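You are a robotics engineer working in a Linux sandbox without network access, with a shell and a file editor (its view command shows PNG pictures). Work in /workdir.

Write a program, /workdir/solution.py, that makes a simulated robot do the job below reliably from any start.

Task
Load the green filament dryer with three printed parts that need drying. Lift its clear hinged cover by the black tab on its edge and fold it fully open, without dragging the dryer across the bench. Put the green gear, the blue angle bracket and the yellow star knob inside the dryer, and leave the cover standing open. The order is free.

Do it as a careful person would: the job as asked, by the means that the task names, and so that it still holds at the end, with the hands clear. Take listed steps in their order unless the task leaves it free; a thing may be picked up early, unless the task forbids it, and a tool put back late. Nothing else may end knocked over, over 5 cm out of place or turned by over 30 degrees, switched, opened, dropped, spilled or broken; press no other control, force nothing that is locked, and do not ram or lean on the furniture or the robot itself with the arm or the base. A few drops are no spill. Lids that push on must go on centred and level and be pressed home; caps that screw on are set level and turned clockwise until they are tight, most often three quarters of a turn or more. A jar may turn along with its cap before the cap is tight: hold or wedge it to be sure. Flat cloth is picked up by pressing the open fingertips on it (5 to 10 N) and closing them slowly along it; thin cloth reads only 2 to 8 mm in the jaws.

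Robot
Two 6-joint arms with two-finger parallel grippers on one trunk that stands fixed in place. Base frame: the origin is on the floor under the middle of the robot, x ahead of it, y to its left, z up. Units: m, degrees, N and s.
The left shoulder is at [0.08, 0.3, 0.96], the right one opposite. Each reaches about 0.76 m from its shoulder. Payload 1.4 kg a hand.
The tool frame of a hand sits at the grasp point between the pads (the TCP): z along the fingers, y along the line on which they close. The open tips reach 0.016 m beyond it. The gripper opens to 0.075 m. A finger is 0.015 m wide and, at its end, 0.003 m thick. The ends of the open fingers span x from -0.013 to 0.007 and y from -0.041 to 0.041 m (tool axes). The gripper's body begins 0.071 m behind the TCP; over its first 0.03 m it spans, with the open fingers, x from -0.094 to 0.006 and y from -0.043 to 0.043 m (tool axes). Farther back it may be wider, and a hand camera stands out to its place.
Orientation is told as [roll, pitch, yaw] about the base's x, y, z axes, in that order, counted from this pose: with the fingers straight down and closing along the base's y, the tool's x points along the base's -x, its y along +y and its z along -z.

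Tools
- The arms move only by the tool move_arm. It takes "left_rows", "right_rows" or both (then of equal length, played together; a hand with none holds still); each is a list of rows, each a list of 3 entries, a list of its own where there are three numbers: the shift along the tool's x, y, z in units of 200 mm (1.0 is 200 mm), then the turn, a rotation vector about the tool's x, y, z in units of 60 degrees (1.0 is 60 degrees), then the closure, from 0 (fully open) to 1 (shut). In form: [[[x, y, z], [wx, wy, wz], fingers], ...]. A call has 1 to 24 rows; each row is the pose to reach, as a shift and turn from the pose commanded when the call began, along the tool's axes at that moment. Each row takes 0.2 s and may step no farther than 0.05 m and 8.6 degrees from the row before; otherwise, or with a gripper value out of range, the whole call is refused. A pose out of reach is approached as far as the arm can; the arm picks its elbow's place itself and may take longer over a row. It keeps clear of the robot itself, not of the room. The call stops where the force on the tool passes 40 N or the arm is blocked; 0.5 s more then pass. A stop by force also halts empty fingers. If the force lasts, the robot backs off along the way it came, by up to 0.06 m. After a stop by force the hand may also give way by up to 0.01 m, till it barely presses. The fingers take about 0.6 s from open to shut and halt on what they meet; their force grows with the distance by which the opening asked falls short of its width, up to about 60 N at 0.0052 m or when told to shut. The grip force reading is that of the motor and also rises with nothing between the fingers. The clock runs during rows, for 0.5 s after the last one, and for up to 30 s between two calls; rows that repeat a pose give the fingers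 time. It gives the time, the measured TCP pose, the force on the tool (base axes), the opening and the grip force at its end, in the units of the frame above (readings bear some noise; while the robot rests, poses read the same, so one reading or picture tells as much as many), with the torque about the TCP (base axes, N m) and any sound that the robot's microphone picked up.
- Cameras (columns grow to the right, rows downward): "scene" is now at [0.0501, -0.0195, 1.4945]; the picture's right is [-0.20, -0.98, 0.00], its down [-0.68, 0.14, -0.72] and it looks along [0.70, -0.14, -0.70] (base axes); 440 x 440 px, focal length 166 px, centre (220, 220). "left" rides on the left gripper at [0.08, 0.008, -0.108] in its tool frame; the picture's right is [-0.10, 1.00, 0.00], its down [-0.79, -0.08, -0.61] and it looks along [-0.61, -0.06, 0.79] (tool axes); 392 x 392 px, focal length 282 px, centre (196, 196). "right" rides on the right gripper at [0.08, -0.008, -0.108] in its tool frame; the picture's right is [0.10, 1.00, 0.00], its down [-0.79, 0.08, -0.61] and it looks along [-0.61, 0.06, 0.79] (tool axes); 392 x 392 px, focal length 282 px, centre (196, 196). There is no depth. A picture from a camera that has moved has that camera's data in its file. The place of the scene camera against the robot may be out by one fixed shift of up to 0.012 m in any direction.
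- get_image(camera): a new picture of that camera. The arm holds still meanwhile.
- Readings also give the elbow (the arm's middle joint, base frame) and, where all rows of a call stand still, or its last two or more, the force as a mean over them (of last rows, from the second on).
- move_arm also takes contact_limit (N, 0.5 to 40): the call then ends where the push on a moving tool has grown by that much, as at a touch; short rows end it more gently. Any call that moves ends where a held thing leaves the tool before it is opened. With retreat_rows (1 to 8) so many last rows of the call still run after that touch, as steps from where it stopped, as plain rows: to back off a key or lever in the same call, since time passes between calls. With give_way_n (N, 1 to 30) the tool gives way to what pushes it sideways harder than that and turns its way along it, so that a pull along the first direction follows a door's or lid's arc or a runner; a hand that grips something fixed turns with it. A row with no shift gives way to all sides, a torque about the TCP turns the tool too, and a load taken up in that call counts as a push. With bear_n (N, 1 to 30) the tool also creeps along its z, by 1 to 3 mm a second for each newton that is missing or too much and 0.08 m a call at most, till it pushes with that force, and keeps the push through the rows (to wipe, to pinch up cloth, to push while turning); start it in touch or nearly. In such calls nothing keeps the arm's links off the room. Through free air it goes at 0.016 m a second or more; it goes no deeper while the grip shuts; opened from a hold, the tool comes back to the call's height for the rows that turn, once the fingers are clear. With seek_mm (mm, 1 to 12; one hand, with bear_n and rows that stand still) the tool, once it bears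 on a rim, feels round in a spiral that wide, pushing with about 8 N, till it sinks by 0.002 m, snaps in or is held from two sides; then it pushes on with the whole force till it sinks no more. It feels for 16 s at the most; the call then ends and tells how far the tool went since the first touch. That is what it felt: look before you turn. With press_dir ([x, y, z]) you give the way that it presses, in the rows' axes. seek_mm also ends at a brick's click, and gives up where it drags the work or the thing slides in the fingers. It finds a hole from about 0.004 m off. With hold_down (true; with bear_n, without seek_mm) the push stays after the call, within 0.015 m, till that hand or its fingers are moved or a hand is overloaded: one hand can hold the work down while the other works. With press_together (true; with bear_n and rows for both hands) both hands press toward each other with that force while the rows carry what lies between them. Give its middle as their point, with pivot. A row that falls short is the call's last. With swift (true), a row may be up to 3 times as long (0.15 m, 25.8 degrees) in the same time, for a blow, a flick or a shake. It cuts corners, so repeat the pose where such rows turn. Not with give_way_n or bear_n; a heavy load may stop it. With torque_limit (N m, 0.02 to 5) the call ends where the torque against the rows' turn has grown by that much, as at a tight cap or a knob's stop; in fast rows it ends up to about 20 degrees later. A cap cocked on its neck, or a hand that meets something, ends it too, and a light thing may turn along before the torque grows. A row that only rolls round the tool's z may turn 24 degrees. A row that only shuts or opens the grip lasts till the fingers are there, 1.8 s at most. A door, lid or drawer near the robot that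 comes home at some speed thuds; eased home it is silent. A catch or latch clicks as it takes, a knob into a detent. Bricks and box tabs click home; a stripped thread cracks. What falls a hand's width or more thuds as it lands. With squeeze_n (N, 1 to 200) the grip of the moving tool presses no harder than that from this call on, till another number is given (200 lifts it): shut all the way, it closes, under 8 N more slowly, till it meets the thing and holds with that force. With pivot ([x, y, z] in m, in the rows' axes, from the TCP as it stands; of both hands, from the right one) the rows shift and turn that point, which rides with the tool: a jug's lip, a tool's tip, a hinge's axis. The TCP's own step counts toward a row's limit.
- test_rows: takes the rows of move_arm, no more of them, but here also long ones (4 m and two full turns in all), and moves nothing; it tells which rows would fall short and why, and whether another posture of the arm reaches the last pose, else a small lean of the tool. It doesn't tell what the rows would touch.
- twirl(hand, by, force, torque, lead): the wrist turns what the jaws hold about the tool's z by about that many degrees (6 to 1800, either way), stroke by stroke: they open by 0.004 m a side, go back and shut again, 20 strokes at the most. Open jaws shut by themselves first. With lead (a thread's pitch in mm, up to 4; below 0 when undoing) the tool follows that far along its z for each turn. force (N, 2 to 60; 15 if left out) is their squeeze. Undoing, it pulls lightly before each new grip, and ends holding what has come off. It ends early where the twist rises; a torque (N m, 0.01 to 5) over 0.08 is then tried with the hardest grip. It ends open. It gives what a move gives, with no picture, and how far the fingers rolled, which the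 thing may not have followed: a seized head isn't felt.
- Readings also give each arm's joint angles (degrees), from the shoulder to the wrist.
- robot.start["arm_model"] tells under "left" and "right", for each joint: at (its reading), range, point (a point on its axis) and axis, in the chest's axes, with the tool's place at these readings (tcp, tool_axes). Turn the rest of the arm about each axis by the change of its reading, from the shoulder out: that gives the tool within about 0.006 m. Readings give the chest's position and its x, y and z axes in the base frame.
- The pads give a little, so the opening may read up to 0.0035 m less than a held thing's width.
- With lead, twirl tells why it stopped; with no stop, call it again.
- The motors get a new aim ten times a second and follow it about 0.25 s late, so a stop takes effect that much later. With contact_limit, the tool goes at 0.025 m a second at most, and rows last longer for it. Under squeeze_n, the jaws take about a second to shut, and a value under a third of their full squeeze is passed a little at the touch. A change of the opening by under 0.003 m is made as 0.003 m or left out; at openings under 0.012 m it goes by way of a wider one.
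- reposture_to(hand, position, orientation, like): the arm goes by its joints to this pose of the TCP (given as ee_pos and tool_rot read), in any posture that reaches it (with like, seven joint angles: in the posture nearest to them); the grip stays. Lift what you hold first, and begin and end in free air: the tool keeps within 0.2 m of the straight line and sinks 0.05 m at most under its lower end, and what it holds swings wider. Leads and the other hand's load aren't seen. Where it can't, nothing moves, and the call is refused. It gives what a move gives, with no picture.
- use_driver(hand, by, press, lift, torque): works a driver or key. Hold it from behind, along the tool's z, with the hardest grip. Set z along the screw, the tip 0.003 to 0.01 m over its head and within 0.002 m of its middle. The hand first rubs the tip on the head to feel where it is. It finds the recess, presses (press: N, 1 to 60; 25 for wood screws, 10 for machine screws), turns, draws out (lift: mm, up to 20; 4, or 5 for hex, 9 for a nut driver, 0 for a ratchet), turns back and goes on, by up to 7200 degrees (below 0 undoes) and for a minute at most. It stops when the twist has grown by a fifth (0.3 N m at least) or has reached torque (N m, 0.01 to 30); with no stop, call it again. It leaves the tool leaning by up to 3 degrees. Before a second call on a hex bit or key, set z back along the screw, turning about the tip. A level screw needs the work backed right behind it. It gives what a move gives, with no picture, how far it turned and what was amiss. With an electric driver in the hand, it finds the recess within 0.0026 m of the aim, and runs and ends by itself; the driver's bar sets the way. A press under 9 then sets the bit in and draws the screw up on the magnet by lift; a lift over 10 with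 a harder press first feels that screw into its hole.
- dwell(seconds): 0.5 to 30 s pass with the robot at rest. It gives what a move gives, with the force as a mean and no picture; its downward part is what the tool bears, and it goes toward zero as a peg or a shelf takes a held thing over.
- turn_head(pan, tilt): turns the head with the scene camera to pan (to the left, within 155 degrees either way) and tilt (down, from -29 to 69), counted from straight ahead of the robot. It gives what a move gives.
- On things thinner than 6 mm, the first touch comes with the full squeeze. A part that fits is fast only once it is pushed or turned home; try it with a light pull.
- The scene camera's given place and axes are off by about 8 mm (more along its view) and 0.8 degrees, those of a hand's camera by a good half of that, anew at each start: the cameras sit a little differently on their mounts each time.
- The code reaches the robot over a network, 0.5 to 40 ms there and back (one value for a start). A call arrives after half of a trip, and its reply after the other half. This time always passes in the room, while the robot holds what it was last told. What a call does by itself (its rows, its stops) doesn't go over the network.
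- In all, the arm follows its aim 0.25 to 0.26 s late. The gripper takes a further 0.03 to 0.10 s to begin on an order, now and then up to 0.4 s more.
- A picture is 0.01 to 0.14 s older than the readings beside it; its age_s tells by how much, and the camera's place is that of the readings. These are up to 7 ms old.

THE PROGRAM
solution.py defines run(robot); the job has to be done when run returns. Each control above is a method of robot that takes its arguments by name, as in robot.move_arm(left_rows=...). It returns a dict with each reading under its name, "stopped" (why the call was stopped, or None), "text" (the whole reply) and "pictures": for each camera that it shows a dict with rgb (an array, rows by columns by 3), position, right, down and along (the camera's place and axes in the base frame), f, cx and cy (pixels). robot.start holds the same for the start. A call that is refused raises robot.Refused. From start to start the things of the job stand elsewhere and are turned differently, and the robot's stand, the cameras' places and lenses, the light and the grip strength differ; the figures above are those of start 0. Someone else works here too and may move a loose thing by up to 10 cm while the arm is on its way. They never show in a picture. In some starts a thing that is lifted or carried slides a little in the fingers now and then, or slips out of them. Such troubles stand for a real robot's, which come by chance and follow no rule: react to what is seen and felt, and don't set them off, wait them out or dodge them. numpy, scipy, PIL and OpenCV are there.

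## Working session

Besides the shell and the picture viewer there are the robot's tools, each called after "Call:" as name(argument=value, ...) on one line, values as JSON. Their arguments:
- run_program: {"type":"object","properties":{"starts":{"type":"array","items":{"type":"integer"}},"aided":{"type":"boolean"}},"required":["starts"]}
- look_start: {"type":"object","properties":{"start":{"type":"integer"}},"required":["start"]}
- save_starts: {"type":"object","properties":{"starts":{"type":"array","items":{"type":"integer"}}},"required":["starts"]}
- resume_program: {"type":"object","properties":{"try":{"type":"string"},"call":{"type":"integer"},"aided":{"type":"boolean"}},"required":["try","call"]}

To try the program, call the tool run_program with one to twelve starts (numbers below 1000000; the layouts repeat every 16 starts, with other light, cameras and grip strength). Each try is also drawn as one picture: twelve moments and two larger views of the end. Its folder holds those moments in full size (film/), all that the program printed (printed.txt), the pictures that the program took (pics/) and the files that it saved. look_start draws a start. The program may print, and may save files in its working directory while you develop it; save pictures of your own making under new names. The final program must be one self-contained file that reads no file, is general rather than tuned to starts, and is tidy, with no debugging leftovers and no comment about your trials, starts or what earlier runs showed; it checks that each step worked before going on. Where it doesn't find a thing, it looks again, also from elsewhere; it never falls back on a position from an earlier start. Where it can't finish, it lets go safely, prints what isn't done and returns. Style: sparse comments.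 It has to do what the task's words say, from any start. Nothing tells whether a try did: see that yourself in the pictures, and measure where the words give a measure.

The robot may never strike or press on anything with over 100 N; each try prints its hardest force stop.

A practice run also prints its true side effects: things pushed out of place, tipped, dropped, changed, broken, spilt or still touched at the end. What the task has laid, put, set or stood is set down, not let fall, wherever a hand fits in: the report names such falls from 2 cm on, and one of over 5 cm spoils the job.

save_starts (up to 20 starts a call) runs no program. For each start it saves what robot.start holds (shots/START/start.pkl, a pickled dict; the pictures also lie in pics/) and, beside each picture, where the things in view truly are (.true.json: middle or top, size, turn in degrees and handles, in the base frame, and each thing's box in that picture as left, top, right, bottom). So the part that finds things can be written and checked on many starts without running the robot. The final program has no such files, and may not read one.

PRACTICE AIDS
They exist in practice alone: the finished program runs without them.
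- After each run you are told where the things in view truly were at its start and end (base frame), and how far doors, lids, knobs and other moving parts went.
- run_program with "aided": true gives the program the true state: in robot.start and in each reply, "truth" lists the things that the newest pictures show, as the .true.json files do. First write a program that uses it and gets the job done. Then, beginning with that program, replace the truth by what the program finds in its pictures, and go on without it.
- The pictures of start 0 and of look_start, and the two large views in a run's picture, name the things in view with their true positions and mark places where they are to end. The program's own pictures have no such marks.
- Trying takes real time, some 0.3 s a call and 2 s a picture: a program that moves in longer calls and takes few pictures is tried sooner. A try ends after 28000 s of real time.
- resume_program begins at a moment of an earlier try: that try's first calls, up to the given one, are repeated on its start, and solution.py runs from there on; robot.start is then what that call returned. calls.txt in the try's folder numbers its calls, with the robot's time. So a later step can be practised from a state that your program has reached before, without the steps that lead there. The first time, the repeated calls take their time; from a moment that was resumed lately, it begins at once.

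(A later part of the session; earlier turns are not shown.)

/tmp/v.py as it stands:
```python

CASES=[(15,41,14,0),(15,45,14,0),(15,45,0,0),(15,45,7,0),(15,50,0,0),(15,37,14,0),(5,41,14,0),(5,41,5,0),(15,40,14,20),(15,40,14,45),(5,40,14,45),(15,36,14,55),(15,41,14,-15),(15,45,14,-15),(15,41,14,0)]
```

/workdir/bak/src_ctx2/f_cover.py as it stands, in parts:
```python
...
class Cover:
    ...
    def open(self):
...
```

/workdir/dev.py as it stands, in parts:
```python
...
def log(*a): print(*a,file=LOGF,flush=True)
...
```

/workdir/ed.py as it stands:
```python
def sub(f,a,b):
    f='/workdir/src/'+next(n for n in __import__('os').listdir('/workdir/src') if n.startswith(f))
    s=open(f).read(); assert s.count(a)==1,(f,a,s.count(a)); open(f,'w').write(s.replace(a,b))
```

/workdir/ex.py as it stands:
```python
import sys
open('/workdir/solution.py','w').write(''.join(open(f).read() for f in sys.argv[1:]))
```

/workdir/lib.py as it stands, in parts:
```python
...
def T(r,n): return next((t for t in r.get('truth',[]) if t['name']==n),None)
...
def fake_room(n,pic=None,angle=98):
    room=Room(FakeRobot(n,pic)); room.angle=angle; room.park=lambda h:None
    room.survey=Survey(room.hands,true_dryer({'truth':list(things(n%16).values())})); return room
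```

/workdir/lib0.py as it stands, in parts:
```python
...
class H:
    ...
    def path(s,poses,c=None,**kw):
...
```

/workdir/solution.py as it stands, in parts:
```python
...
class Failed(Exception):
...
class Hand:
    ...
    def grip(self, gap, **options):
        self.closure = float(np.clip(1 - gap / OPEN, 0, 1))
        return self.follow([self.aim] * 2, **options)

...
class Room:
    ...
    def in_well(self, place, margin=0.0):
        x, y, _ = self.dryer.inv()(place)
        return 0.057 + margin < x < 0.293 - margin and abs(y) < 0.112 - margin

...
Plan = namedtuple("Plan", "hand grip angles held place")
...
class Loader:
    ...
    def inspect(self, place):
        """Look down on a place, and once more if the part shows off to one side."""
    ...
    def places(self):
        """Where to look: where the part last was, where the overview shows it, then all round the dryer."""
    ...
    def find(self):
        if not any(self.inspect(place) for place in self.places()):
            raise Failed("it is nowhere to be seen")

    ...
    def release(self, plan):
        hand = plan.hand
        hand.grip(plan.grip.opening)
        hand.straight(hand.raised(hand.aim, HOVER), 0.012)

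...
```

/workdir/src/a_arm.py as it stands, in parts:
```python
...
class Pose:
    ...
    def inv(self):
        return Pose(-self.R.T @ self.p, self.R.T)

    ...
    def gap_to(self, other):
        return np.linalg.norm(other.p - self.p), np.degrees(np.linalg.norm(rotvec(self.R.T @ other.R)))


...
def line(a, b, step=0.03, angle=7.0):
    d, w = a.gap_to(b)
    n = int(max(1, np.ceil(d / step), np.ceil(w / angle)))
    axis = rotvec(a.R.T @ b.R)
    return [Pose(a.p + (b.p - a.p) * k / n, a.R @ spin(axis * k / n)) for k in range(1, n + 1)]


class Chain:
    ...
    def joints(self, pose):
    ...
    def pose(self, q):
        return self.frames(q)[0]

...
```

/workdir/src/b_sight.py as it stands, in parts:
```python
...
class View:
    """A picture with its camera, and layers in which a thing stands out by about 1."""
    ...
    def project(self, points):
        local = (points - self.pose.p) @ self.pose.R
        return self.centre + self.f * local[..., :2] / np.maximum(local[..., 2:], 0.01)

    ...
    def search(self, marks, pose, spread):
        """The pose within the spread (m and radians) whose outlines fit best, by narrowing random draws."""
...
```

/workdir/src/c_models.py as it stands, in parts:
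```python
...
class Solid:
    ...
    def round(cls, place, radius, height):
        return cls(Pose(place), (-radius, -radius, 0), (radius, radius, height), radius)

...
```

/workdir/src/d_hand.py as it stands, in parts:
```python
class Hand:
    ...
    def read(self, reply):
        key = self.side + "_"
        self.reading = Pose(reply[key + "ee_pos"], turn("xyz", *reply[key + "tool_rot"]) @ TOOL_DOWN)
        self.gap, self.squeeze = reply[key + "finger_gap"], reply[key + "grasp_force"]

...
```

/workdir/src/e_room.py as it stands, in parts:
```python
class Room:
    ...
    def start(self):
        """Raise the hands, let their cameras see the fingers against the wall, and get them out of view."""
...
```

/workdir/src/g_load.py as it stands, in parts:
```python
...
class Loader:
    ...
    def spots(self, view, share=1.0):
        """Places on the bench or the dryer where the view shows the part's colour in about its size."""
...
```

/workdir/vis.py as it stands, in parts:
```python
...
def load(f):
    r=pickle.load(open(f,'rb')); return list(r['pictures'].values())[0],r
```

View /workdir/runs/025_start3/film.png

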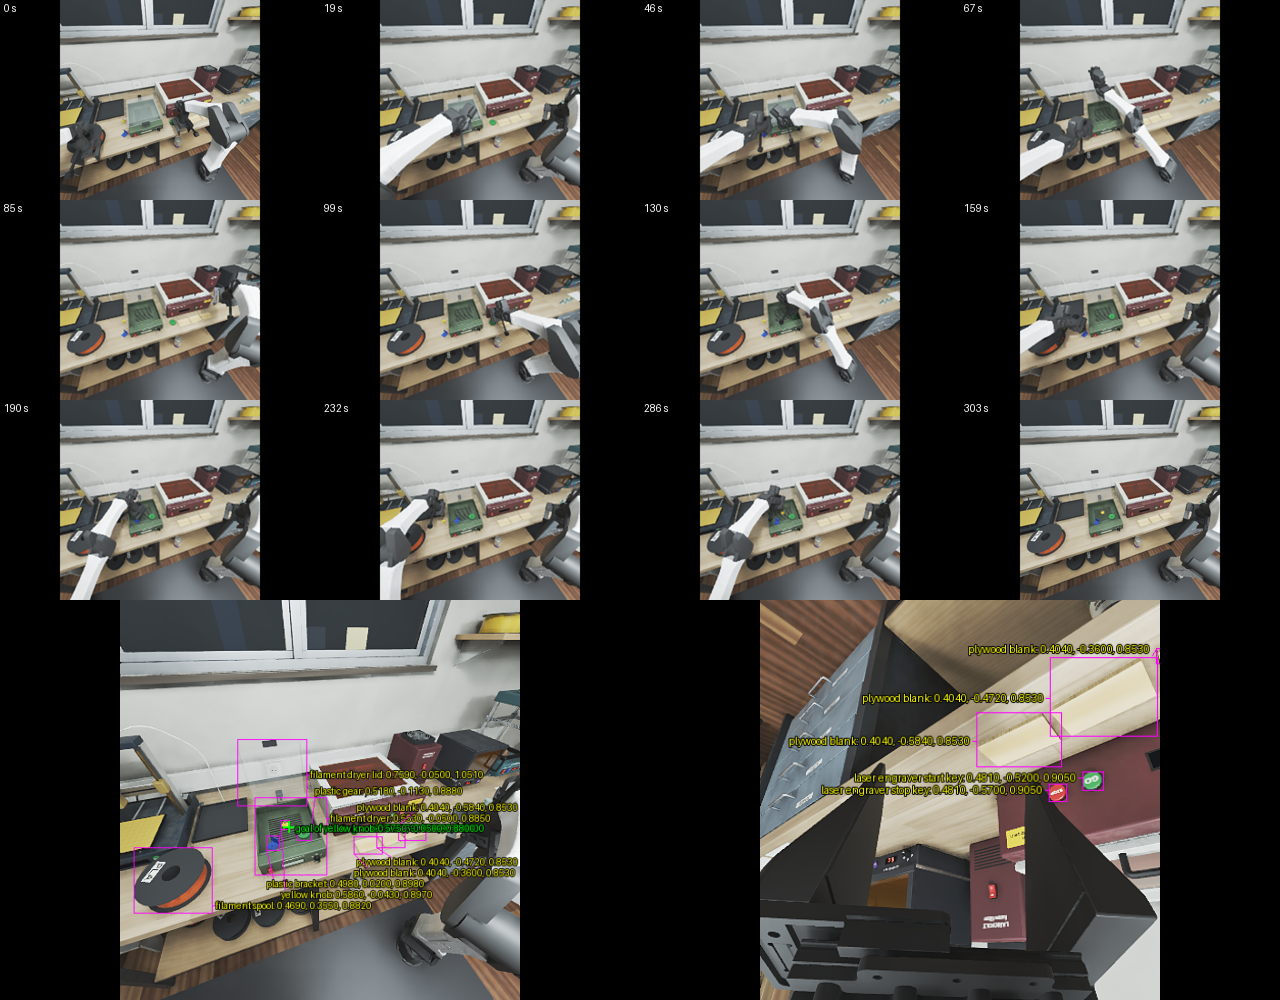

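```bash
cd /workdir && python3 - <<'EOF'
from ed import sub
sub('a','''    def joints(self, pose):
''','''    def joints(self, pose):
        """For a pose beyond reach, the arm stretched out toward it."""
''')
sub('a','''        cos = (r * r + z * z - a * a - b * b) / (2 * a * b)
        if abs(cos) > 1:
            return None
        elbow = np.arccos(cos)
''','''        elbow = np.arccos(np.clip((r * r + z * z - a * a - b * b) / (2 * a * b), -1, 1))
''')
sub('a','return -90.0 if q is None else min(','return min(')
sub('a','''        if qa is None or qb is None:
            return line(a, b, step, angle)
''','')
sub('d','''        return pose if q is None else self.chain.pose(q + way * self.offsets)
''','''        return self.chain.pose(q + way * self.offsets) @ self.chain.pose(q).inv() @ pose
''')
sub('d','''        if q is None:
            return False
        measured''','''        measured''')
EOF
grep -n "is None" src/*.py; cat t7.py; python3 - <<'EOF'
import sys; sys.path.insert(0,'/workdir')
from lib import *
import pickle,glob
room=fake_room(3); h=room.hands[0]
for n in (28,29,31,32):
    d=pickle.load(open(glob.glob(f'/workdir/runs/025_start3/p{n:03d}_*.pkl')[0],'rb')); s=d['state']
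    h.read(s); v=View(d['pictures']['left']); r=v.pose@h.told_mount.inv()
    print(n,h.chain.joints(h.reading).round(1),h.chain.joints(r).round(1),h.reading.gap_to(r))
EOF
```

```text
src/a_arm.py:49:        self.R = np.eye(3) if R is None else R
src/e_room.py:63:        if path is None:
src/g_load.py:128:            if grip.heading is None:
src/g_load.py:198:        turned = 0 if plan.grip.heading is None else wrap(pose.yaw() - part.pose.yaw())
from lib import *
import time,sys
NAMES=('plastic gear','plastic bracket','yellow knob')
def setup(s):
    room=fake_room(s); th=things(s); room.engraver=true_engraver(s); room.spool=Pose([*th['filament spool']['centre'][:2],BENCH])
    if s==7: th['plastic bracket']={'centre':[0.433,0.187],'yaw':-171}
    for p,n in zip(room.parts,NAMES): p.pose=Pose([*th[n]['centre'][:2],BENCH],turn('z',th[n]['yaw']-90*(n==NAMES[1])))
    return room
def yl(P):
    M=P.R@TOOL_DOWN; return round(Pose(P.p,M).yaw()),round(np.degrees(np.arcsin(M[2,0])))
def trial(room,s):
    o=f'{s:2d}'; t0=time.time(); bad=False
    for p in room.parts:
        L=Loader(room,p); L.hand=min(room.hands,key=lambda h:np.linalg.norm(p.pose.p-h.chain.base)); v=L.vantage(L.hand,p.pose.p)
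        try: pl=L.plan()
        except Failed: o+=f' | NONE {(room.dryer.inv()(p.pose.p)[:2]*1000).round()}'; bad=True; continue
        pick=L.grasp(pl.grip,pl.angles)
        c=room.clearance([pick],hand_balls(pl.grip.opening),p)[0]; c2=room.clearance([pl.place],L.loaded_balls(pl),p)[0]
        r=L.way_in(pl); c3=room.clearance(r[2:-4],L.loaded_balls(pl),p).min()
        r2=room.route(pl.hand,v,pl.hand.raised(pick,HOVER),hand_balls(pl.grip.opening)) if v else None; r3=room.route(pl.hand,pl.hand.parked,v,hand_balls(OPEN)) if v else None
        p.pose=Pose([*(pl.place@pl.held).p[:2],BENCH+0.03]); bad|=not(r2 and r3) or c<0.008
        o+=f" | {pl.hand.side[0]} v{yl(v)[1] if v else None} w{pl.grip.width*1000:.0f} {np.int32(pl.angles).tolist()} c{c*1000:.0f} >{(room.dryer.inv()(p.pose.p)[:2]*1000).round().astype(int).tolist()} l{yl(pl.place)[1]} c{c2*1000:.0f},{c3*1000:.0f}{'' if r2 and r3 else ' NOROUTE'}"
    return o+' %.0fs'%(time.time()-t0),bad
if __name__=='__main__':
  for s in range(16): print(trial(setup(s),s)[0].replace(', ',','))
28 [-32.1  45.1  33.6  68.  -14.2 -25.7] [-32.2  44.9  33.8  67.9 -14.1 -25.6] (np.float64(0.0010950171718955642), np.float64(0.07350534940485823))
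29 [-31.7  58.   12.6  81.7 -14.3 -26.5] [-31.8  57.8  12.8  81.6 -14.3 -26.4] (np.float64(0.0008440199081421609), np.float64(0.07245274817519097))
31 [-32.1  45.1  33.6  67.7 -14.1 -25.8] [-32.2  44.9  33.8  67.6 -14.  -25.6] (np.float64(0.001083122307503621), np.float64(0.04581437134900602))
32 [-31.7  58.2  13.4  82.1 -14.4 -26.5] [-31.8  57.7  14.2  81.6 -14.4 -26.5] (np.float64(0.0009932382569719893), np.float64(0.11893304253645101))
```

```bash
cd /workdir && grep survey runs/025_start3/dev.txt; cat > t17.py <<'EOF'
from lib import *
import pickle,glob
room=fake_room(3); h=room.hands[0]
L=[l for l in open('runs/025_start3/dev.txt') if 'survey' in l]
ims=[]
for n in (27,28,29,31,32):
    d=pickle.load(open(glob.glob(f'/workdir/runs/025_start3/p{n:03d}_*.pkl')[0],'rb')); s=d['state']
    h.read(s); v=View(d['pictures']['left']); t=T(d,'plastic bracket')
    c=np.array(t['centre']); spot=v.spots('blue',0.4,c[2],0.01,0.08)
    print(n,h.chain.joints(h.reading).round(1),'cam',v.pose.p.round(3),'seen-true',((spot[0]-c)*1000).round(),t.get('box'),v.project(c).round(),d['pictures']['left'].get('age_s'))
    ims.append(v.rgb)
cv2.imwrite('pics/m.png',np.hstack(ims)[...,::-1])
EOF
python3 t17.py
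```

```text
   survey True [ 1.   0.6  0.4  2.2  1.4 -2.2] [ 0.3973 -0.05   -0.0186]
   survey True [ 0.4  0.4  0.5  3.5  2.2 -0.7] [ 0.3927 -0.047   0.2682]
   survey True [ 1.2  0.2  0.3  1.1 -1.7  1.9] [ 0.3968 -0.0454  0.6619]
   survey True [ 1.5  0.3  0.4  1.1 -2.   1.8] [ 0.3967 -0.0456  0.6085]
   survey True [ 1.5  0.2  0.3  1.3 -2.   1.7] [ 0.3962 -0.0461  0.5693]
27 [-32.9  43.8  27.3  83.9  -2.4   0.6] cam [0.385 0.094 1.06 ] seen-true [  9. -36.   0.] None [218.  96.] 0.04
28 [-32.1  45.1  33.6  68.  -14.2 -25.7] cam [0.458 0.102 1.015] seen-true [  5. -30.   0.] None [198.  26.] 0.037
29 [-31.7  58.   12.6  81.7 -14.3 -26.5] cam [0.47  0.1   1.005] seen-true [ 29. -58.   0.] None [194.  60.] 0.046
31 [-32.1  45.1  33.6  67.7 -14.1 -25.8] cam [0.46  0.102 1.015] seen-true [  5. -29.   0.] None [194.  23.] 0.049
32 [-31.7  58.2  13.4  82.1 -14.4 -26.5] cam [0.468 0.102 1.001] seen-true [ 28. -58.   0.] None [200.  76.] 0.03
```

View /workdir/pics/m.png

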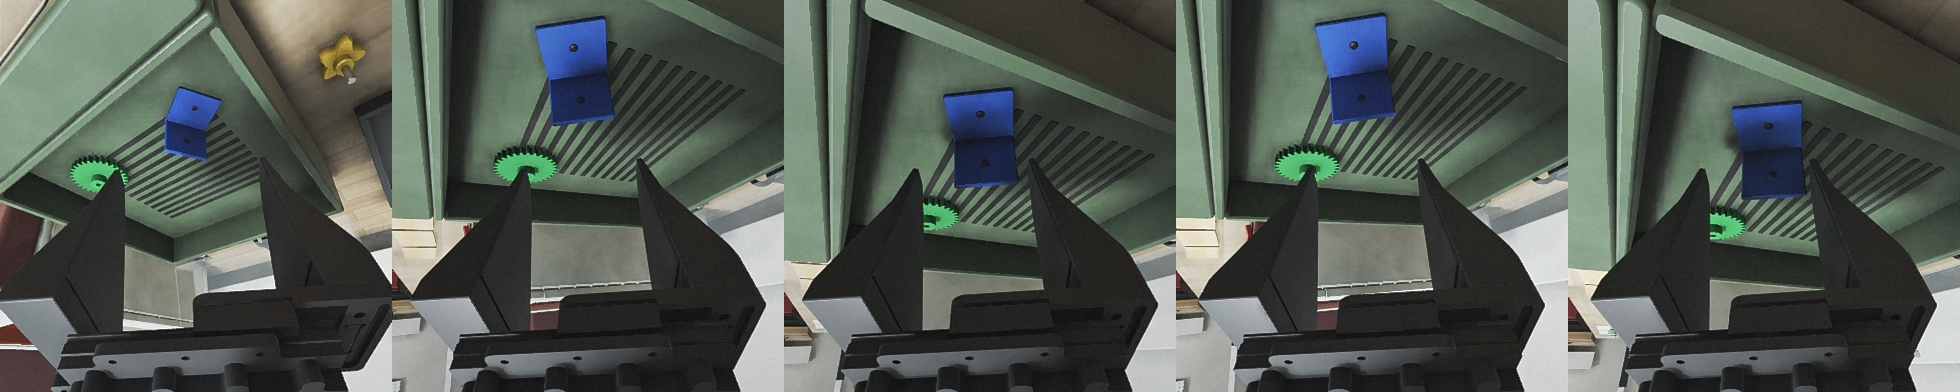

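```bash
cd /workdir && cat > t18.py <<'EOF'
import re,glob,pickle,numpy as np
rows=[]
for d in sorted(glob.glob('runs/01[89]*')+glob.glob('runs/02[1-5]*')):
    for l in open(d+'/dev.txt'):
        m=re.search(r'follow (\d+) (.*) alike (\S+) .* moved \[(.*?)\]',l)
        if m and float(m.group(3))>0.6:
            f=glob.glob(f'{d}/p{int(m.group(1)):03d}_*.pkl')[0]; p=pickle.load(open(f,'rb')); s=p['state']; k=p['side']
            mv=np.array([float(x) for x in m.group(4).split()])
            rows.append((np.linalg.norm(mv),s[k+'_joint angles'][3]-13.8,s[k+'_joint angles'][4]+13.8,np.linalg.norm(s[k+'_wrist_force']),d[5:],m.group(1),s[k+'_joint angles']))
R=np.array([r[:4] for r in rows]); print(len(R))
for lo,hi in ((0,15),(15,20),(20,25),(25,30),(30,40),(40,60),(60,180)):
    k=(R[:,1]>=lo)&(R[:,1]<hi)
    if k.any(): print(lo,hi,k.sum(),'moved mean %.1f max %.1f'%(R[k,0].mean(),R[k,0].max()),'F %.1f'%R[k,3].mean())
for r in sorted(rows,key=lambda r:-r[0])[:14]: print(np.round(r[:4],1),*r[4:])
print()
for r in sorted(rows,key=lambda r:r[1])[:14]: print(np.round(r[:4],1),*r[4:])
EOF
python3 t18.py; python3 -c "
import pickle;s=pickle.load(open('/workdir/shots/3/start.pkl','rb'));print(s['arm_model']['left']['range'])"
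```

```text
250
0 15 2 moved mean 24.4 max 25.4 F 11.3
15 20 1 moved mean 3.3 max 3.3 F 7.0
20 25 2 moved mean 1.2 max 2.3 F 9.1
25 30 14 moved mean 3.7 max 12.1 F 6.8
30 40 19 moved mean 3.8 max 15.5 F 5.6
40 60 41 moved mean 2.1 max 4.5 F 4.7
60 180 171 moved mean 2.4 max 26.4 F 3.2
[ 26.4 108.5  33.1   1.1] 024_start10 19 [17.3, 2.0, 0.0, 122.3, 19.3, 89.1, 0.6]
[25.4 12.6 81.8 12.3] 025_start3 29 [31.7, 58.0, 0.0, 26.4, 68.0, 75.6, -26.5]
[23.4 14.1 81.7 10.4] 025_start3 32 [31.7, 57.8, 0.0, 27.9, 67.9, 75.6, -26.5]
[15.5 32.6 54.5  6.7] 025_start3 46 [36.9, 47.1, 0.0, 46.4, 40.7, 104.8, 22.2]
[12.1 28.1 53.1 13.8] 025_start3 49 [33.7, 50.6, 0.0, 41.9, 39.3, 88.0, 0.8]
[ 8.8 33.9 74.1  2.1] 025_start0 35 [23.9, 50.9, 0.0, 47.7, 60.3, 69.7, -60.3]
[ 7.6 28.3 53.1 13.6] 025_start3 43 [33.8, 50.4, 0.0, 42.1, 39.3, 87.8, 0.9]
[ 6.2 34.2 75.3  9.2] 025_start7 27 [26.7, 51.0, 0.0, 48.0, 61.5, 84.1, -13.2]
[ 6.2 30.  76.9 13.1] 025_start7 31 [26.6, 53.3, 0.0, 43.8, 63.1, 84.2, -13.0]
[ 5.5 31.1 77.6  1.4] 025_start0 33 [24.2, 45.4, 0.0, 44.9, 63.8, 70.2, -60.0]
[ 5.5 31.7 80.   8.4] 025_start0 25 [28.8, 52.0, 0.0, 45.5, 66.2, 101.2, 39.9]
[ 5.1 27.  78.1  7.7] 025_start7 34 [30.0, 53.9, 0.0, 40.8, 64.3, 97.7, -9.1]
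[ 5.1 72.6 52.6  3.4] 019_start12 25 [16.1, 31.7, 0.0, 86.4, 38.8, 91.6, -0.1]
[ 5.1 91.1 53.2  2.5] 024_start7 24 [13.4, 20.2, 0.0, 104.9, 39.4, 69.1, -51.0]

[25.4 12.6 81.8 12.3] 025_start3 29 [31.7, 58.0, 0.0, 26.4, 68.0, 75.6, -26.5]
[23.4 14.1 81.7 10.4] 025_start3 32 [31.7, 57.8, 0.0, 27.9, 67.9, 75.6, -26.5]
[ 3.3 18.6 84.6  7. ] 025_start7 30 [26.8, 56.8, 0.0, 32.4, 70.8, 84.2, -13.0]
[ 0.1 24.3 81.8  9.7] 025_start7 29 [27.0, 50.7, 0.0, 38.1, 68.0, 84.7, -12.6]
[ 2.3 24.9 80.1  8.5] 025_start7 33 [29.6, 50.6, 0.0, 38.7, 66.3, 97.5, -8.9]
[ 3.  25.8 77.4  5.3] 019_start6 23 [12.3, 51.6, 0.0, 39.6, 63.6, 83.5, -10.6]
[ 0.9 25.9 76.   3.8] 025_start7 44 [29.1, 53.2, 0.0, 39.7, 62.2, 94.6, 8.0]
[ 3.1 26.4 81.2  6.5] 025_start7 26 [26.7, 53.0, 0.0, 40.2, 67.4, 84.1, -13.1]
[ 5.1 27.  78.1  7.7] 025_start7 34 [30.0, 53.9, 0.0, 40.8, 64.3, 97.7, -9.1]
[ 3.5 27.8 83.1  4.5] 025_start0 24 [28.6, 52.0, 0.0, 41.6, 69.3, 101.1, 39.9]
[ 1.  27.9 74.8  9.4] 025_start7 43 [28.7, 49.0, 0.0, 41.7, 61.0, 94.2, 6.8]
[12.1 28.1 53.1 13.8] 025_start3 49 [33.7, 50.6, 0.0, 41.9, 39.3, 88.0, 0.8]
[ 0.8 28.2 75.4  6.2] 019_start1 31 [8.5, 49.7, 0.0, 42.0, 61.6, 85.7, -9.9]
[ 7.6 28.3 53.1 13.6] 025_start3 43 [33.8, 50.4, 0.0, 42.1, 39.3, 87.8, 0.9]
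[[-148.0, 173.0], [-88.0, 118.0], [0.0, 0.0], [2.0, 175.0], [-88.0, 88.0], [2.0, 178.0], [-118.0, 118.0]]
```

```bash
cd /workdir && sed -i 's/c{c\*1000:.0f} >/c{c*1000:.0f} b{pl.hand.chain.joints(pick)[2]:.0f},{pl.hand.chain.joints(pl.place)[2]:.0f} >/' t7.py && python3 t7.py > /tmp/a.txt & cd /workdir && sleep 3 && python3 - <<'EOF'
from ed import sub
sub('g','np.minimum(slack, 20) / 15','np.minimum(slack, 30) / 12')
EOF
cd /workdir; python3 t7.py > /tmp/b.txt; sleep 8; cat /tmp/a.txt; echo; cat /tmp/b.txt
```

```text
 0 | r v10 w16 [19,25,0] c41 b115,49 >[112,-64] l25 c15,33 | l v20 w4 [10,25,-12] c26 b81,37 >[112,64] l25 c21,26 | l v20 w6 [-13,25,0] c25 b55,32 >[112,0] l25 c15,24 6s
 1 | r v20 w16 [-2,50,0] c10 b115,55 >[112,-64] l35 c15,12 | l v20 w4 [-86,25,0] c23 b68,64 >[112,64] l25 c17,19 | l v20 w6 [-20,25,0] c17 b40,47 >[112,0] l25 c16,23 6s
 2 | r v20 w16 [11,40,0] c25 b122,79 >[112,-64] l40 c14,20 | l v10 w4 [-95,25,0] c26 b63,31 >[112,64] l25 c23,19 | l v20 w6 [-10,30,0] c45 b79,38 >[112,0] l30 c15,28 6s
 3 | r v20 w16 [4,45,0] c23 b126,88 >[112,-64] l45 c13,21 | l v20 w36 [-46,40,0] c5 b100,59 >[112,64] l40 c17,20 | l v20 w6 [-19,35,0] c26 b65,35 >[112,0] l35 c17,25 5s
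 4 | r v20 w16 [-3,45,0] c24 b135,90 >[112,-64] l37 c16,22 | l v10 w4 [-2,20,0] c37 b107,42 >[112,64] l20 c17,27 | l v20 w6 [-14,25,0] c39 b62,37 >[112,0] l25 c16,25 6s
 5 | r v30 w16 [14,50,0] c12 b125,73 >[112,-64] l35 c16,15 | l v10 w4 [8,25,0] c18 b100,37 >[112,0] l25 c20,23 | l v20 w6 [-12,25,0] c50 b49,51 >[112,64] l25 c19,25 6s
 6 | r v10 w16 [12,25,0] c34 b100,54 >[112,-64] l25 c15,29 | l v10 w4 [-23,25,0] c54 b104,58 >[112,64] l25 c19,30 | l v30 w6 [-25,30,0] c22 b52,47 >[112,0] l30 c18,24 6s
 7 | r v30 w16 [0,50,0] c12 b124,63 >[112,-64] l35 c16,9 | l v20 w36 [-81,25,0] c18 b83,31 >[112,64] l25 c14,23 | l v30 w6 [-8,30,0] c49 b47,41 >[112,0] l30 c15,24 6s
 8 | r v30 w16 [1,50,0] c11 b123,77 >[112,-64] l42 c13,9 | l v10 w4 [-23,25,0] c27 b112,52 >[112,64] l25 c20,34 | l v30 w6 [-12,25,0] c24 b30,32 >[112,0] l25 c14,24 6s
 9 | r v10 w16 [28,25,0] c29 b109,35 >[112,-64] l25 c14,33 | l v10 w4 [-22,25,0] c27 b95,49 >[112,64] l25 c19,27 | l v10 w6 [-25,25,0] c17 b101,46 >[112,0] l25 c16,27 6s
10 | r v20 w16 [6,40,0] c23 b118,63 >[112,0] l40 c16,25 | l v10 w4 [-37,25,0] c18 b106,55 >[112,64] l25 c10,24 | l v20 w6 [-10,30,0] c47 b81,34 >[170,64] l30 c15,28 5s
11 | r v10 w16 [9,25,0] c49 b119,59 >[112,-64] l25 c17,33 | l v10 w4 [-68,25,0] c53 b110,38 >[112,64] l25 c18,32 | l v20 w6 [-23,35,0] c17 b90,37 >[112,0] l35 c17,25 6s
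12 | r v10 w16 [3,45,0] c21 b121,76 >[112,-64] l37 c16,20 | l v10 w4 [39,20,0] c39 b98,48 >[112,64] l20 c15,30 | l v20 w6 [-15,25,0] c22 b74,46 >[112,0] l25 c16,26 7s
13 | r v20 w16 [82,30,0] c24 b92,56 >[112,-64] l30 c16,25 | l v10 w4 [-19,25,0] c51 b96,75 >[112,64] l25 c17,26 | l v20 w6 [-6,20,0] c36 b58,49 >[112,0] l20 c16,25 6s
14 | r v10 w16 [36,30,0] c40 b92,26 >[112,-64] l45 c9,27 | l v10 w4 [60,25,0] c40 b88,52 >[112,64] l25 c14,27 | l v20 w6 [-22,30,0] c20 b57,55 >[112,0] l30 c17,22 6s
15 | r v20 w16 [15,45,0] c24 b124,69 >[112,-64] l37 c15,21 | l v10 w4 [-29,20,0] c24 b74,44 >[112,64] l20 c17,26 | l v20 w6 [-29,30,0] c15 b80,33 >[170,64] l30 c16,24 6s

 0 | r v10 w16 [19,25,0] c41 b115,49 >[112,-64] l25 c15,33 | l v20 w4 [10,25,-12] c24 b85,44 >[112,64] l25 c11,26 | l v30 w6 [-13,30,0] c26 b65,41 >[112,0] l30 c17,25 6s
 1 | r v20 w16 [-2,50,0] c10 b115,55 >[112,-64] l35 c15,12 | l v20 w4 [-86,25,0] c23 b68,64 >[112,64] l25 c17,19 | l v30 w6 [-20,25,0] c17 b40,47 >[112,0] l25 c16,23 6s
 2 | r v20 w16 [11,40,0] c25 b122,79 >[112,-64] l40 c14,20 | l v20 w4 [-95,25,0] c26 b63,40 >[112,64] l25 c14,20 | l v20 w6 [-10,30,0] c45 b79,38 >[112,0] l30 c15,28 6s
 3 | r v20 w16 [4,45,0] c23 b126,88 >[112,-64] l45 c13,21 | l v20 w36 [-46,40,0] c5 b100,59 >[112,64] l40 c17,20 | l v30 w6 [-19,35,0] c26 b65,43 >[112,0] l35 c13,25 5s
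 4 | r v20 w16 [-3,45,0] c24 b135,90 >[112,-64] l37 c16,22 | l v10 w4 [-2,20,0] c37 b107,42 >[112,64] l20 c17,27 | l v20 w6 [-14,25,0] c39 b62,37 >[112,0] l25 c16,25 6s
 5 | r v30 w16 [14,50,0] c12 b125,73 >[112,-64] l35 c16,15 | l v30 w4 [8,30,0] c23 b107,53 >[112,0] l30 c20,23 | l v30 w6 [-12,25,0] c50 b49,51 >[112,64] l25 c19,25 7s
 6 | r v20 w16 [12,25,0] c34 b100,54 >[112,-64] l25 c15,29 | l v10 w4 [-23,25,0] c54 b104,58 >[112,64] l25 c19,30 | l v30 w6 [-25,30,0] c22 b52,47 >[112,0] l30 c18,24 5s
 7 | r v30 w16 [0,50,0] c12 b124,63 >[112,-64] l35 c16,9 | l v20 w36 [-81,30,12] c23 b100,42 >[112,64] l30 c19,26 | l v30 w6 [-8,30,0] c49 b47,41 >[112,0] l30 c15,24 7s
 8 | r v30 w16 [1,50,0] c11 b123,77 >[112,-64] l42 c13,9 | l v10 w4 [-23,25,0] c27 b112,52 >[112,64] l25 c20,34 | l v30 w6 [-12,30,0] c25 b45,41 >[112,0] l30 c17,24 5s
 9 | r v10 w16 [28,30,0] c35 b114,48 >[112,-64] l30 c13,33 | l v20 w4 [-22,25,0] c27 b95,49 >[112,64] l25 c19,27 | l v30 w6 [-25,25,0] c17 b101,46 >[112,0] l25 c16,27 6s
10 | r v20 w16 [6,40,0] c23 b118,63 >[112,0] l40 c16,25 | l v10 w4 [-37,25,0] c18 b106,55 >[112,64] l25 c10,24 | l v20 w6 [-10,35,0] c44 b89,42 >[170,64] l35 c15,28 6s
11 | r v10 w16 [9,25,0] c49 b119,59 >[112,-64] l25 c17,33 | l v10 w4 [-68,25,0] c53 b110,38 >[112,64] l25 c18,32 | l v20 w6 [-23,40,0] c18 b97,48 >[112,0] l40 c17,26 7s
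12 | r v30 w16 [3,45,0] c21 b121,76 >[112,-64] l37 c16,20 | l v10 w4 [39,20,0] c39 b98,48 >[112,64] l20 c15,30 | l v20 w6 [-15,25,0] c22 b74,46 >[112,0] l25 c16,26 7s
13 | r v20 w16 [82,30,0] c24 b92,56 >[112,-64] l30 c16,25 | l v20 w4 [-19,25,0] c51 b96,75 >[112,64] l25 c17,26 | l v20 w6 [-6,20,0] c36 b58,49 >[112,0] l20 c16,25 6s
14 | r v20 w16 [36,40,0] c37 b105,45 >[112,-64] l48 c3,34 | l v20 w4 [60,25,0] c40 b88,52 >[112,64] l25 c14,27 | l v20 w6 [-22,30,0] c20 b57,55 >[112,0] l30 c17,22 6s
15 | r v20 w16 [15,45,0] c24 b124,69 >[112,-64] l37 c15,21 | l v20 w4 [-29,20,0] c24 b74,44 >[112,64] l20 c17,26 | l v20 w6 [-29,30,0] c15 b80,45 >[112,0] l30 c15,24 6s
```

```bash
cd /workdir && python3 - <<'EOF'
from ed import sub
sub('g','np.minimum(clearance, enough) / 0.005 + np.minimum(slack, 30) / 12','3.5 * np.log(np.clip(clearance, 0.003, enough)) + 1.6 * np.log(np.clip(slack, 5, 30))')
sub('g','product((0.112, 0.17), (0.064','product((0.112, 0.13, 0.17), (0.064')
EOF
python3 t7.py
```

```text
 0 | r v10 w16 [19,25,0] c41 b115,49 >[112,-64] l25 c15,33 | l v20 w4 [10,25,-12] c26 b81,37 >[112,64] l25 c21,26 | l v30 w6 [-13,30,0] c26 b65,41 >[112,0] l30 c17,25 8s
 1 | r v20 w16 [-14,50,0] c10 b110,55 >[112,-64] l35 c15,10 | l v20 w4 [-86,25,0] c23 b68,64 >[112,64] l25 c17,19 | l v30 w6 [-20,25,0] c17 b40,47 >[112,0] l25 c16,23 7s
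 2 | r v20 w16 [11,40,0] c25 b122,79 >[112,-64] l40 c14,20 | l v20 w4 [-95,25,0] c26 b63,40 >[112,64] l25 c14,20 | l v20 w6 [-10,30,0] c45 b79,38 >[112,0] l30 c15,28 8s
 3 | r v20 w16 [4,45,0] c23 b126,88 >[112,-64] l45 c13,21 | l v20 w4 [43,10,-12] c17 b75,32 >[112,64] l25 c23,24 | l v30 w6 [-19,35,0] c26 b65,35 >[112,0] l35 c17,25 7s
 4 | r v20 w16 [-3,45,0] c24 b135,90 >[112,-64] l37 c16,22 | l v10 w4 [-2,20,0] c37 b107,42 >[112,64] l20 c17,27 | l v20 w6 [-14,25,0] c39 b62,37 >[112,0] l25 c16,25 8s
 5 | r v30 w16 [14,50,0] c12 b125,73 >[112,-64] l35 c16,15 | l v20 w4 [8,25,0] c21 b102,42 >[112,0] l25 c20,23 | l v20 w6 [-12,25,0] c50 b49,51 >[112,64] l25 c19,25 8s
 6 | r v10 w16 [12,25,0] c34 b100,54 >[112,-64] l25 c15,29 | l v10 w4 [-23,25,0] c54 b104,58 >[112,64] l25 c19,30 | l v30 w6 [-25,30,0] c22 b52,44 >[130,0] l30 c17,24 7s
 7 | r v30 w16 [0,50,0] c12 b124,63 >[112,-64] l35 c16,9 | l v20 w36 [-81,30,12] c23 b100,42 >[112,64] l30 c19,26 | l v30 w6 [-8,30,0] c49 b47,41 >[112,0] l30 c15,24 8s
 8 | r v30 w16 [1,50,0] c11 b123,77 >[112,-64] l42 c13,9 | l v10 w4 [-23,25,0] c27 b112,52 >[112,64] l25 c20,34 | l v30 w6 [-12,30,0] c25 b45,41 >[112,0] l30 c17,24 6s
 9 | r v10 w16 [28,25,0] c29 b109,35 >[112,-64] l25 c14,33 | l v10 w4 [-22,25,0] c27 b95,49 >[112,64] l25 c19,27 | l v30 w6 [-25,25,0] c17 b101,46 >[112,0] l25 c16,27 8s
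10 | r v20 w16 [6,40,0] c23 b118,63 >[112,0] l40 c16,25 | l v10 w4 [-37,25,0] c18 b106,55 >[112,64] l25 c10,24 | l v20 w6 [-10,35,0] c44 b89,42 >[170,64] l35 c15,28 7s
11 | r v10 w16 [9,25,0] c49 b119,59 >[112,-64] l25 c17,33 | l v10 w4 [-68,25,0] c53 b110,38 >[112,64] l25 c18,32 | l v20 w6 [-23,40,0] c18 b97,48 >[112,0] l40 c17,26 8s
12 | r v30 w16 [3,45,0] c21 b121,76 >[112,-64] l37 c16,20 | l v10 w4 [39,20,0] c39 b98,48 >[112,64] l20 c15,30 | l v20 w6 [-15,25,0] c22 b74,46 >[112,0] l25 c16,26 6s
13 | r v20 w16 [82,30,0] c24 b92,56 >[112,-64] l30 c16,25 | l v20 w4 [-19,25,0] c51 b96,75 >[112,64] l25 c17,26 | l v20 w6 [-6,20,0] c36 b58,49 >[112,0] l20 c16,25 5s
14 | r v20 w16 [36,30,0] c40 b92,26 >[112,-64] l45 c9,27 | l v20 w4 [60,25,0] c40 b88,52 >[112,64] l25 c14,27 | l v20 w6 [-22,25,0] c18 b47,43 >[112,0] l25 c17,21 6s
15 | r v20 w16 [15,45,0] c24 b124,69 >[112,-64] l37 c15,21 | l v20 w4 [-29,20,0] c24 b74,44 >[112,64] l20 c17,26 | l v20 w6 [-29,40,0] c19 b94,61 >[112,0] l40 c18,24 6s
```

```bash
cd /workdir && python3 - <<'EOF'
from ed import sub
sub('g','''        self.missed = []
        self.fallen = False
''','''        self.failed = []
''')
sub('g','''            scores -= grip.cost + 2 * sum(grip is missed for missed in self.missed)
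''','''            for plan in self.failed:
                scores -= [0.8 * (grip is plan.grip) + 0.4 * (lean == plan.angles[1]) for _, lean, _ in angles]
''')
sub('g','''                    yield score, Plan(''','''                    yield score - grip.cost, Plan(''')
sub('g','''            self.missed.append(grip)
''','')
sub('g','''                self.fallen = True
''','')
sub('g','''        self.fallen = False
''','')
sub('g','''    def find(self):
        if not any(self.inspect(place) for place in self.places()):
            raise Failed("it is nowhere to be seen")

''','')
sub('g','''        """Carry on until the part is seen in the well; one that fell in there is taken up and set down properly."""
        trouble, retakes = None, 0
        for _ in range(8):
            plan = None
            try:
                self.find()
                if self.room.in_well(self.part.pose.p):
                    retakes += 1
                    if not self.fallen or retakes > 3:
                        return
''','''        """Carry on until the part is seen in the well."""
        trouble = "it does not stay in the dryer"
        for _ in range(8):
            plan = None
            try:
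                if not any(self.inspect(place) for place in self.places()):
                    trouble = "it is nowhere to be seen"
                    break
                if self.room.in_well(self.part.pose.p):
                    return
''')
sub('g','''                if plan:
                    self.release(plan)
''','''                if plan:
                    self.failed.append(plan)
                    self.release(plan)
''')
EOF
cat e10.py; echo "VARIANT='A'" > /tmp/v.py; sed -i '1s/^/\n/' /tmp/v.py; python3 ex.py src/*.py dev.py /tmp/v.py e10.py; python3 -m py_compile solution.py
```

```text
# cover left short: variant A (odd clock parity) feel + fold_back; variant B no feel -> overview + push
def swing_up(self):
    hand = self.puller
    arc = [self.on_tab(angle) for angle in np.arange(self.room.angle + 2, STOP, 2)]
    arc = list(takewhile(lambda pose: hand.slack(pose) > 4, arc))
    play({hand: line(hand.aim, arc[0], 0.015), self.holder: line(self.holder.aim, self.pressing(8), 0.015)}, squeeze_n=25)
    hand.follow(arc[1:] + arc[-1:] * 3)
    hand.straight(hand.aim.shifted((hand.pose.p - hand.aim.p) * vec(0, 1, 1)))
    self.track()
Cover.swing_up=swing_up
STOP=81
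if VARIANT=='B':
    def stays_short(self):
        self.puller.grip(OPEN); return False
    Cover.stays_short=stays_short
_cs=cover_angle
def cover_angle(room,view):
    s=_cs(room,view); print("angle",s, round(room.angle,1)); return s
def _run(robot):
    room=Room(robot); room.start()
    try: open_cover(room)
    except Failed: pass
```

Call:
run_program(starts=[7,8,14], aided=true)

```text
start 7: the program ran to its end; ended at 105 s after 66 calls; force stops 0; side effects: none; picture: runs/027_start7/film.png
truly, at the start (base frame, m): filament dryer lid middle [0.581, -0.004, 0.955], turned to -0.0 degrees (shut 0.0, open 98.0); plastic gear middle [0.45, -0.223, 0.858], turned 92.0 degrees; filament dryer well top [0.586, -0.005, 0.88], turned -97.0 degrees; yellow knob middle [0.607, 0.217, 0.867], turned 154.0 degrees; filament dryer middle [0.564, -0.002, 0.885], turned -97.0 degrees; plywood blank middle [0.404, -0.31, 0.853], turned -91.0 degrees; plywood blank middle [0.404, -0.422, 0.853], turned -87.0 degrees; laser engraver switch middle [0.478, -0.23, 0.905], turned to -7.0 degrees (shut -7.0, open 7.0); filament spool middle [0.469, 0.405, 0.882], turned 157.0 degrees; filament dryer switch middle [0.417, 0.106, 0.882], turned to -7.0 degrees (shut -7.0, open 7.0); filament dryer heat dial middle [0.393, -0.066, 0.878], turned to 0.0 degrees (shut 0.0, open 120.0); plywood blank middle [0.404, -0.534, 0.853], turned -93.0 degrees; filament printer stop key middle [0.576, 0.452, 0.88], slid to -0.0 (shut 0.0, open 0.002); laser engraver lid middle [0.707, -0.41, 0.987], turned to 0.0 degrees (shut 0.0, open 88.0)
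truly, at the end (base frame, m): filament dryer lid middle [0.768, -0.027, 1.051], turned to 98.0 degrees (shut 0.0, open 98.0); plastic gear middle [0.45, -0.223, 0.858], turned 92.0 degrees; filament dryer well top [0.586, -0.005, 0.88], turned -97.0 degrees; plastic bracket middle [0.433, 0.187, 0.868], turned -171.0 degrees; yellow knob middle [0.607, 0.217, 0.867], turned 154.0 degrees; filament dryer middle [0.564, -0.002, 0.885], turned -97.0 degrees; plywood blank middle [0.404, -0.534, 0.853], turned -93.0 degrees; plywood blank middle [0.404, -0.422, 0.853], turned -87.0 degrees; laser engraver stop key middle [0.481, -0.52, 0.905], slid to -0.0 (shut 0.0, open 0.002); laser engraver start key middle [0.481, -0.47, 0.905], slid to -0.0 (shut 0.0, open 0.002); filament spool middle [0.469, 0.405, 0.882], turned 157.0 degrees; plywood blank middle [0.404, -0.31, 0.853], turned -91.0 degrees; filament printer stop key middle [0.576, 0.452, 0.88], slid to -0.0 (shut 0.0, open 0.002); laser engraver switch middle [0.478, -0.23, 0.905], turned to -7.0 degrees (shut -7.0, open 7.0)
truly, parts that move: filament dryer lid turns from 0 (shut) to 98 (open) degrees: -0 at the start, -0 to 98 on the way, 98 at the end; laser engraver switch turns from -7 (shut) to 7 (open) degrees: -7 at the start, -7 to -7 on the way, -7 at the end; filament dryer switch turns from -7 (shut) to 7 (open) degrees: -7 at the start, -7 to -7 on the way, -7 at the end; filament dryer heat dial turns from 0 (shut) to 120 (open) degrees: 0 at the start, 0 to 0 on the way, 0 at the end; filament printer stop key slides from 0 (shut) to 2 (open) mm: -0 at the start, -0 to -0 on the way, -0 at the end; laser engraver lid turns from 0 (shut) to 88 (open) degrees: 0 at the start, 0 to 0 on the way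, 0 at the end; laser engraver start key slides from 0 (shut) to 2 (open) mm: -0 at the start, -0 to -0 on the way, -0 at the end; laser engraver stop key slides from 0 (shut) to 2 (open) mm: -0 at the start, -0 to -0 on the way, -0 at the end
angle 0 0.0
angle 98.0 98.0
calls 66 pics 11 clock 104.6

start 8: the program ran to its end; ended at 98 s after 57 calls; force stops 0; side effects: none; picture: runs/027_start8/film.png
truly, at the start (base frame, m): filament dryer lid middle [0.57, 0.0, 0.955], turned to -0.0 degrees (shut 0.0, open 98.0); plastic gear middle [0.452, -0.207, 0.858], turned 10.0 degrees; plastic bracket middle [0.371, 0.19, 0.868], turned 156.0 degrees; yellow knob middle [0.604, 0.176, 0.867], turned -48.0 degrees; filament dryer middle [0.553, 0.0, 0.885], turned -90.0 degrees; plywood blank middle [0.404, -0.31, 0.853], turned -91.0 degrees; plywood blank middle [0.404, -0.422, 0.853], turned -87.0 degrees; filament spool middle [0.469, 0.405, 0.882], turned 157.0 degrees; filament dryer switch middle [0.394, 0.09, 0.882], turned to -7.0 degrees (shut -7.0, open 7.0); filament dryer heat dial middle [0.391, -0.084, 0.878], turned to 0.0 degrees (shut 0.0, open 120.0); plywood blank middle [0.404, -0.534, 0.853], turned -93.0 degrees; laser engraver lid middle [0.707, -0.41, 0.987], turned to 0.0 degrees (shut 0.0, open 88.0)
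truly, at the end (base frame, m): filament dryer lid middle [0.759, 0.0, 1.051], turned to 98.0 degrees (shut 0.0, open 98.0); plastic gear middle [0.452, -0.207, 0.858], turned 10.0 degrees; filament dryer well top [0.575, 0.0, 0.88], turned -90.0 degrees; plastic bracket middle [0.371, 0.19, 0.868], turned 156.0 degrees; yellow knob middle [0.604, 0.176, 0.867], turned -48.0 degrees; filament dryer middle [0.553, 0.0, 0.885], turned -90.0 degrees; plywood blank middle [0.404, -0.534, 0.853], turned -93.0 degrees; filament spool middle [0.469, 0.405, 0.882], turned 157.0 degrees; plywood blank middle [0.404, -0.422, 0.853], turned -87.0 degrees; laser engraver stop key middle [0.481, -0.52, 0.905], slid to -0.0 (shut 0.0, open 0.002); laser engraver start key middle [0.481, -0.47, 0.905], slid to -0.0 (shut 0.0, open 0.002); plywood blank middle [0.404, -0.31, 0.853], turned -91.0 degrees
truly, parts that move: filament dryer lid turns from 0 (shut) to 98 (open) degrees: -0 at the start, -0 to 98 on the way, 98 at the end; filament dryer switch turns from -7 (shut) to 7 (open) degrees: -7 at the start, -7 to -7 on the way, -7 at the end; filament dryer heat dial turns from 0 (shut) to 120 (open) degrees: 0 at the start, 0 to 0 on the way, 0 at the end; laser engraver lid turns from 0 (shut) to 88 (open) degrees: 0 at the start, 0 to 0 on the way, 0 at the end; laser engraver switch turns from -7 (shut) to 7 (open) degrees: -7 at the start, -7 to -7 on the way, -7 at the end; laser engraver start key slides from 0 (shut) to 2 (open) mm: -0 at the start, -0 to -0 on the way, -0 at the end; laser engraver stop key slides from 0 (shut) to 2 (open) mm: -0 at the start, -0 to -0 on the way, -0 at the end; fume filter switch turns from -7 (shut) to 7 (open) degrees: -7 at the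 start, -7 to -7 on the way, -7 at the end
angle 0 0.0
angle 98.0 98.0
calls 57 pics 11 clock 97.9

start 14: the program ran to its end; ended at 102 s after 63 calls; force stops 0; side effects: none; picture: runs/027_start14/film.png
truly, at the start (base frame, m): filament dryer lid middle [0.62, 0.15, 0.955], turned to -0.0 degrees (shut 0.0, open 98.0); plastic gear middle [0.413, -0.043, 0.858], turned -11.0 degrees; filament dryer well top [0.625, 0.15, 0.88], turned -90.0 degrees; plastic bracket middle [0.462, 0.386, 0.868], turned 61.0 degrees; yellow knob middle [0.584, 0.317, 0.867], turned 55.0 degrees; filament dryer middle [0.603, 0.15, 0.885], turned -90.0 degrees; plywood blank middle [0.454, -0.272, 0.853], turned -87.0 degrees; plywood blank middle [0.454, -0.384, 0.853], turned -93.0 degrees; laser engraver start key middle [0.531, -0.32, 0.905], slid to -0.0 (shut 0.0, open 0.002); filament dryer switch middle [0.444, 0.24, 0.882], turned to -7.0 degrees (shut -7.0, open 7.0); plywood blank middle [0.454, -0.16, 0.853], turned -91.0 degrees; laser engraver switch middle [0.528, -0.08, 0.905], turned to -7.0 degrees (shut -7.0, open 7.0); filament dryer heat dial middle [0.441, 0.066, 0.878], turned to 0.0 degrees (shut 0.0, open 120.0); filament spool middle [0.519, 0.555, 0.882], turned 157.0 degrees; laser engraver lid middle [0.757, -0.26, 0.987], turned to 0.0 degrees (shut 0.0, open 88.0)
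truly, at the end (base frame, m): filament dryer lid middle [0.809, 0.15, 1.051], turned to 98.0 degrees (shut 0.0, open 98.0); plastic gear middle [0.413, -0.043, 0.858], turned -11.0 degrees; filament dryer well top [0.625, 0.15, 0.88], turned -90.0 degrees; plastic bracket middle [0.462, 0.386, 0.868], turned 61.0 degrees; yellow knob middle [0.584, 0.317, 0.867], turned 55.0 degrees; filament dryer middle [0.603, 0.15, 0.885], turned -90.0 degrees; plywood blank middle [0.454, -0.384, 0.853], turned -93.0 degrees; filament spool middle [0.519, 0.555, 0.882], turned 157.0 degrees; laser engraver stop key middle [0.531, -0.37, 0.905], slid to -0.0 (shut 0.0, open 0.002); plywood blank middle [0.454, -0.272, 0.853], turned -87.0 degrees; laser engraver start key middle [0.531, -0.32, 0.905], slid to -0.0 (shut 0.0, open 0.002); filament dryer switch middle [0.444, 0.24, 0.882], turned to -7.0 degrees (shut -7.0, open 7.0)
truly, parts that move: filament dryer lid turns from 0 (shut) to 98 (open) degrees: -0 at the start, -0 to 98 on the way, 98 at the end; laser engraver start key slides from 0 (shut) to 2 (open) mm: -0 at the start, -0 to -0 on the way, -0 at the end; filament dryer switch turns from -7 (shut) to 7 (open) degrees: -7 at the start, -7 to -7 on the way, -7 at the end; laser engraver switch turns from -7 (shut) to 7 (open) degrees: -7 at the start, -7 to -7 on the way, -7 at the end; filament dryer heat dial turns from 0 (shut) to 120 (open) degrees: 0 at the start, 0 to 0 on the way, 0 at the end; laser engraver lid turns from 0 (shut) to 88 (open) degrees: 0 at the start, 0 to 0 on the way, 0 at the end; laser engraver stop key slides from 0 (shut) to 2 (open) mm: -0 at the start, -0 to -0 on the way, -0 at the end
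angle 0 0.0
angle 98.0 98.0
calls 63 pics 11 clock 102.3
```

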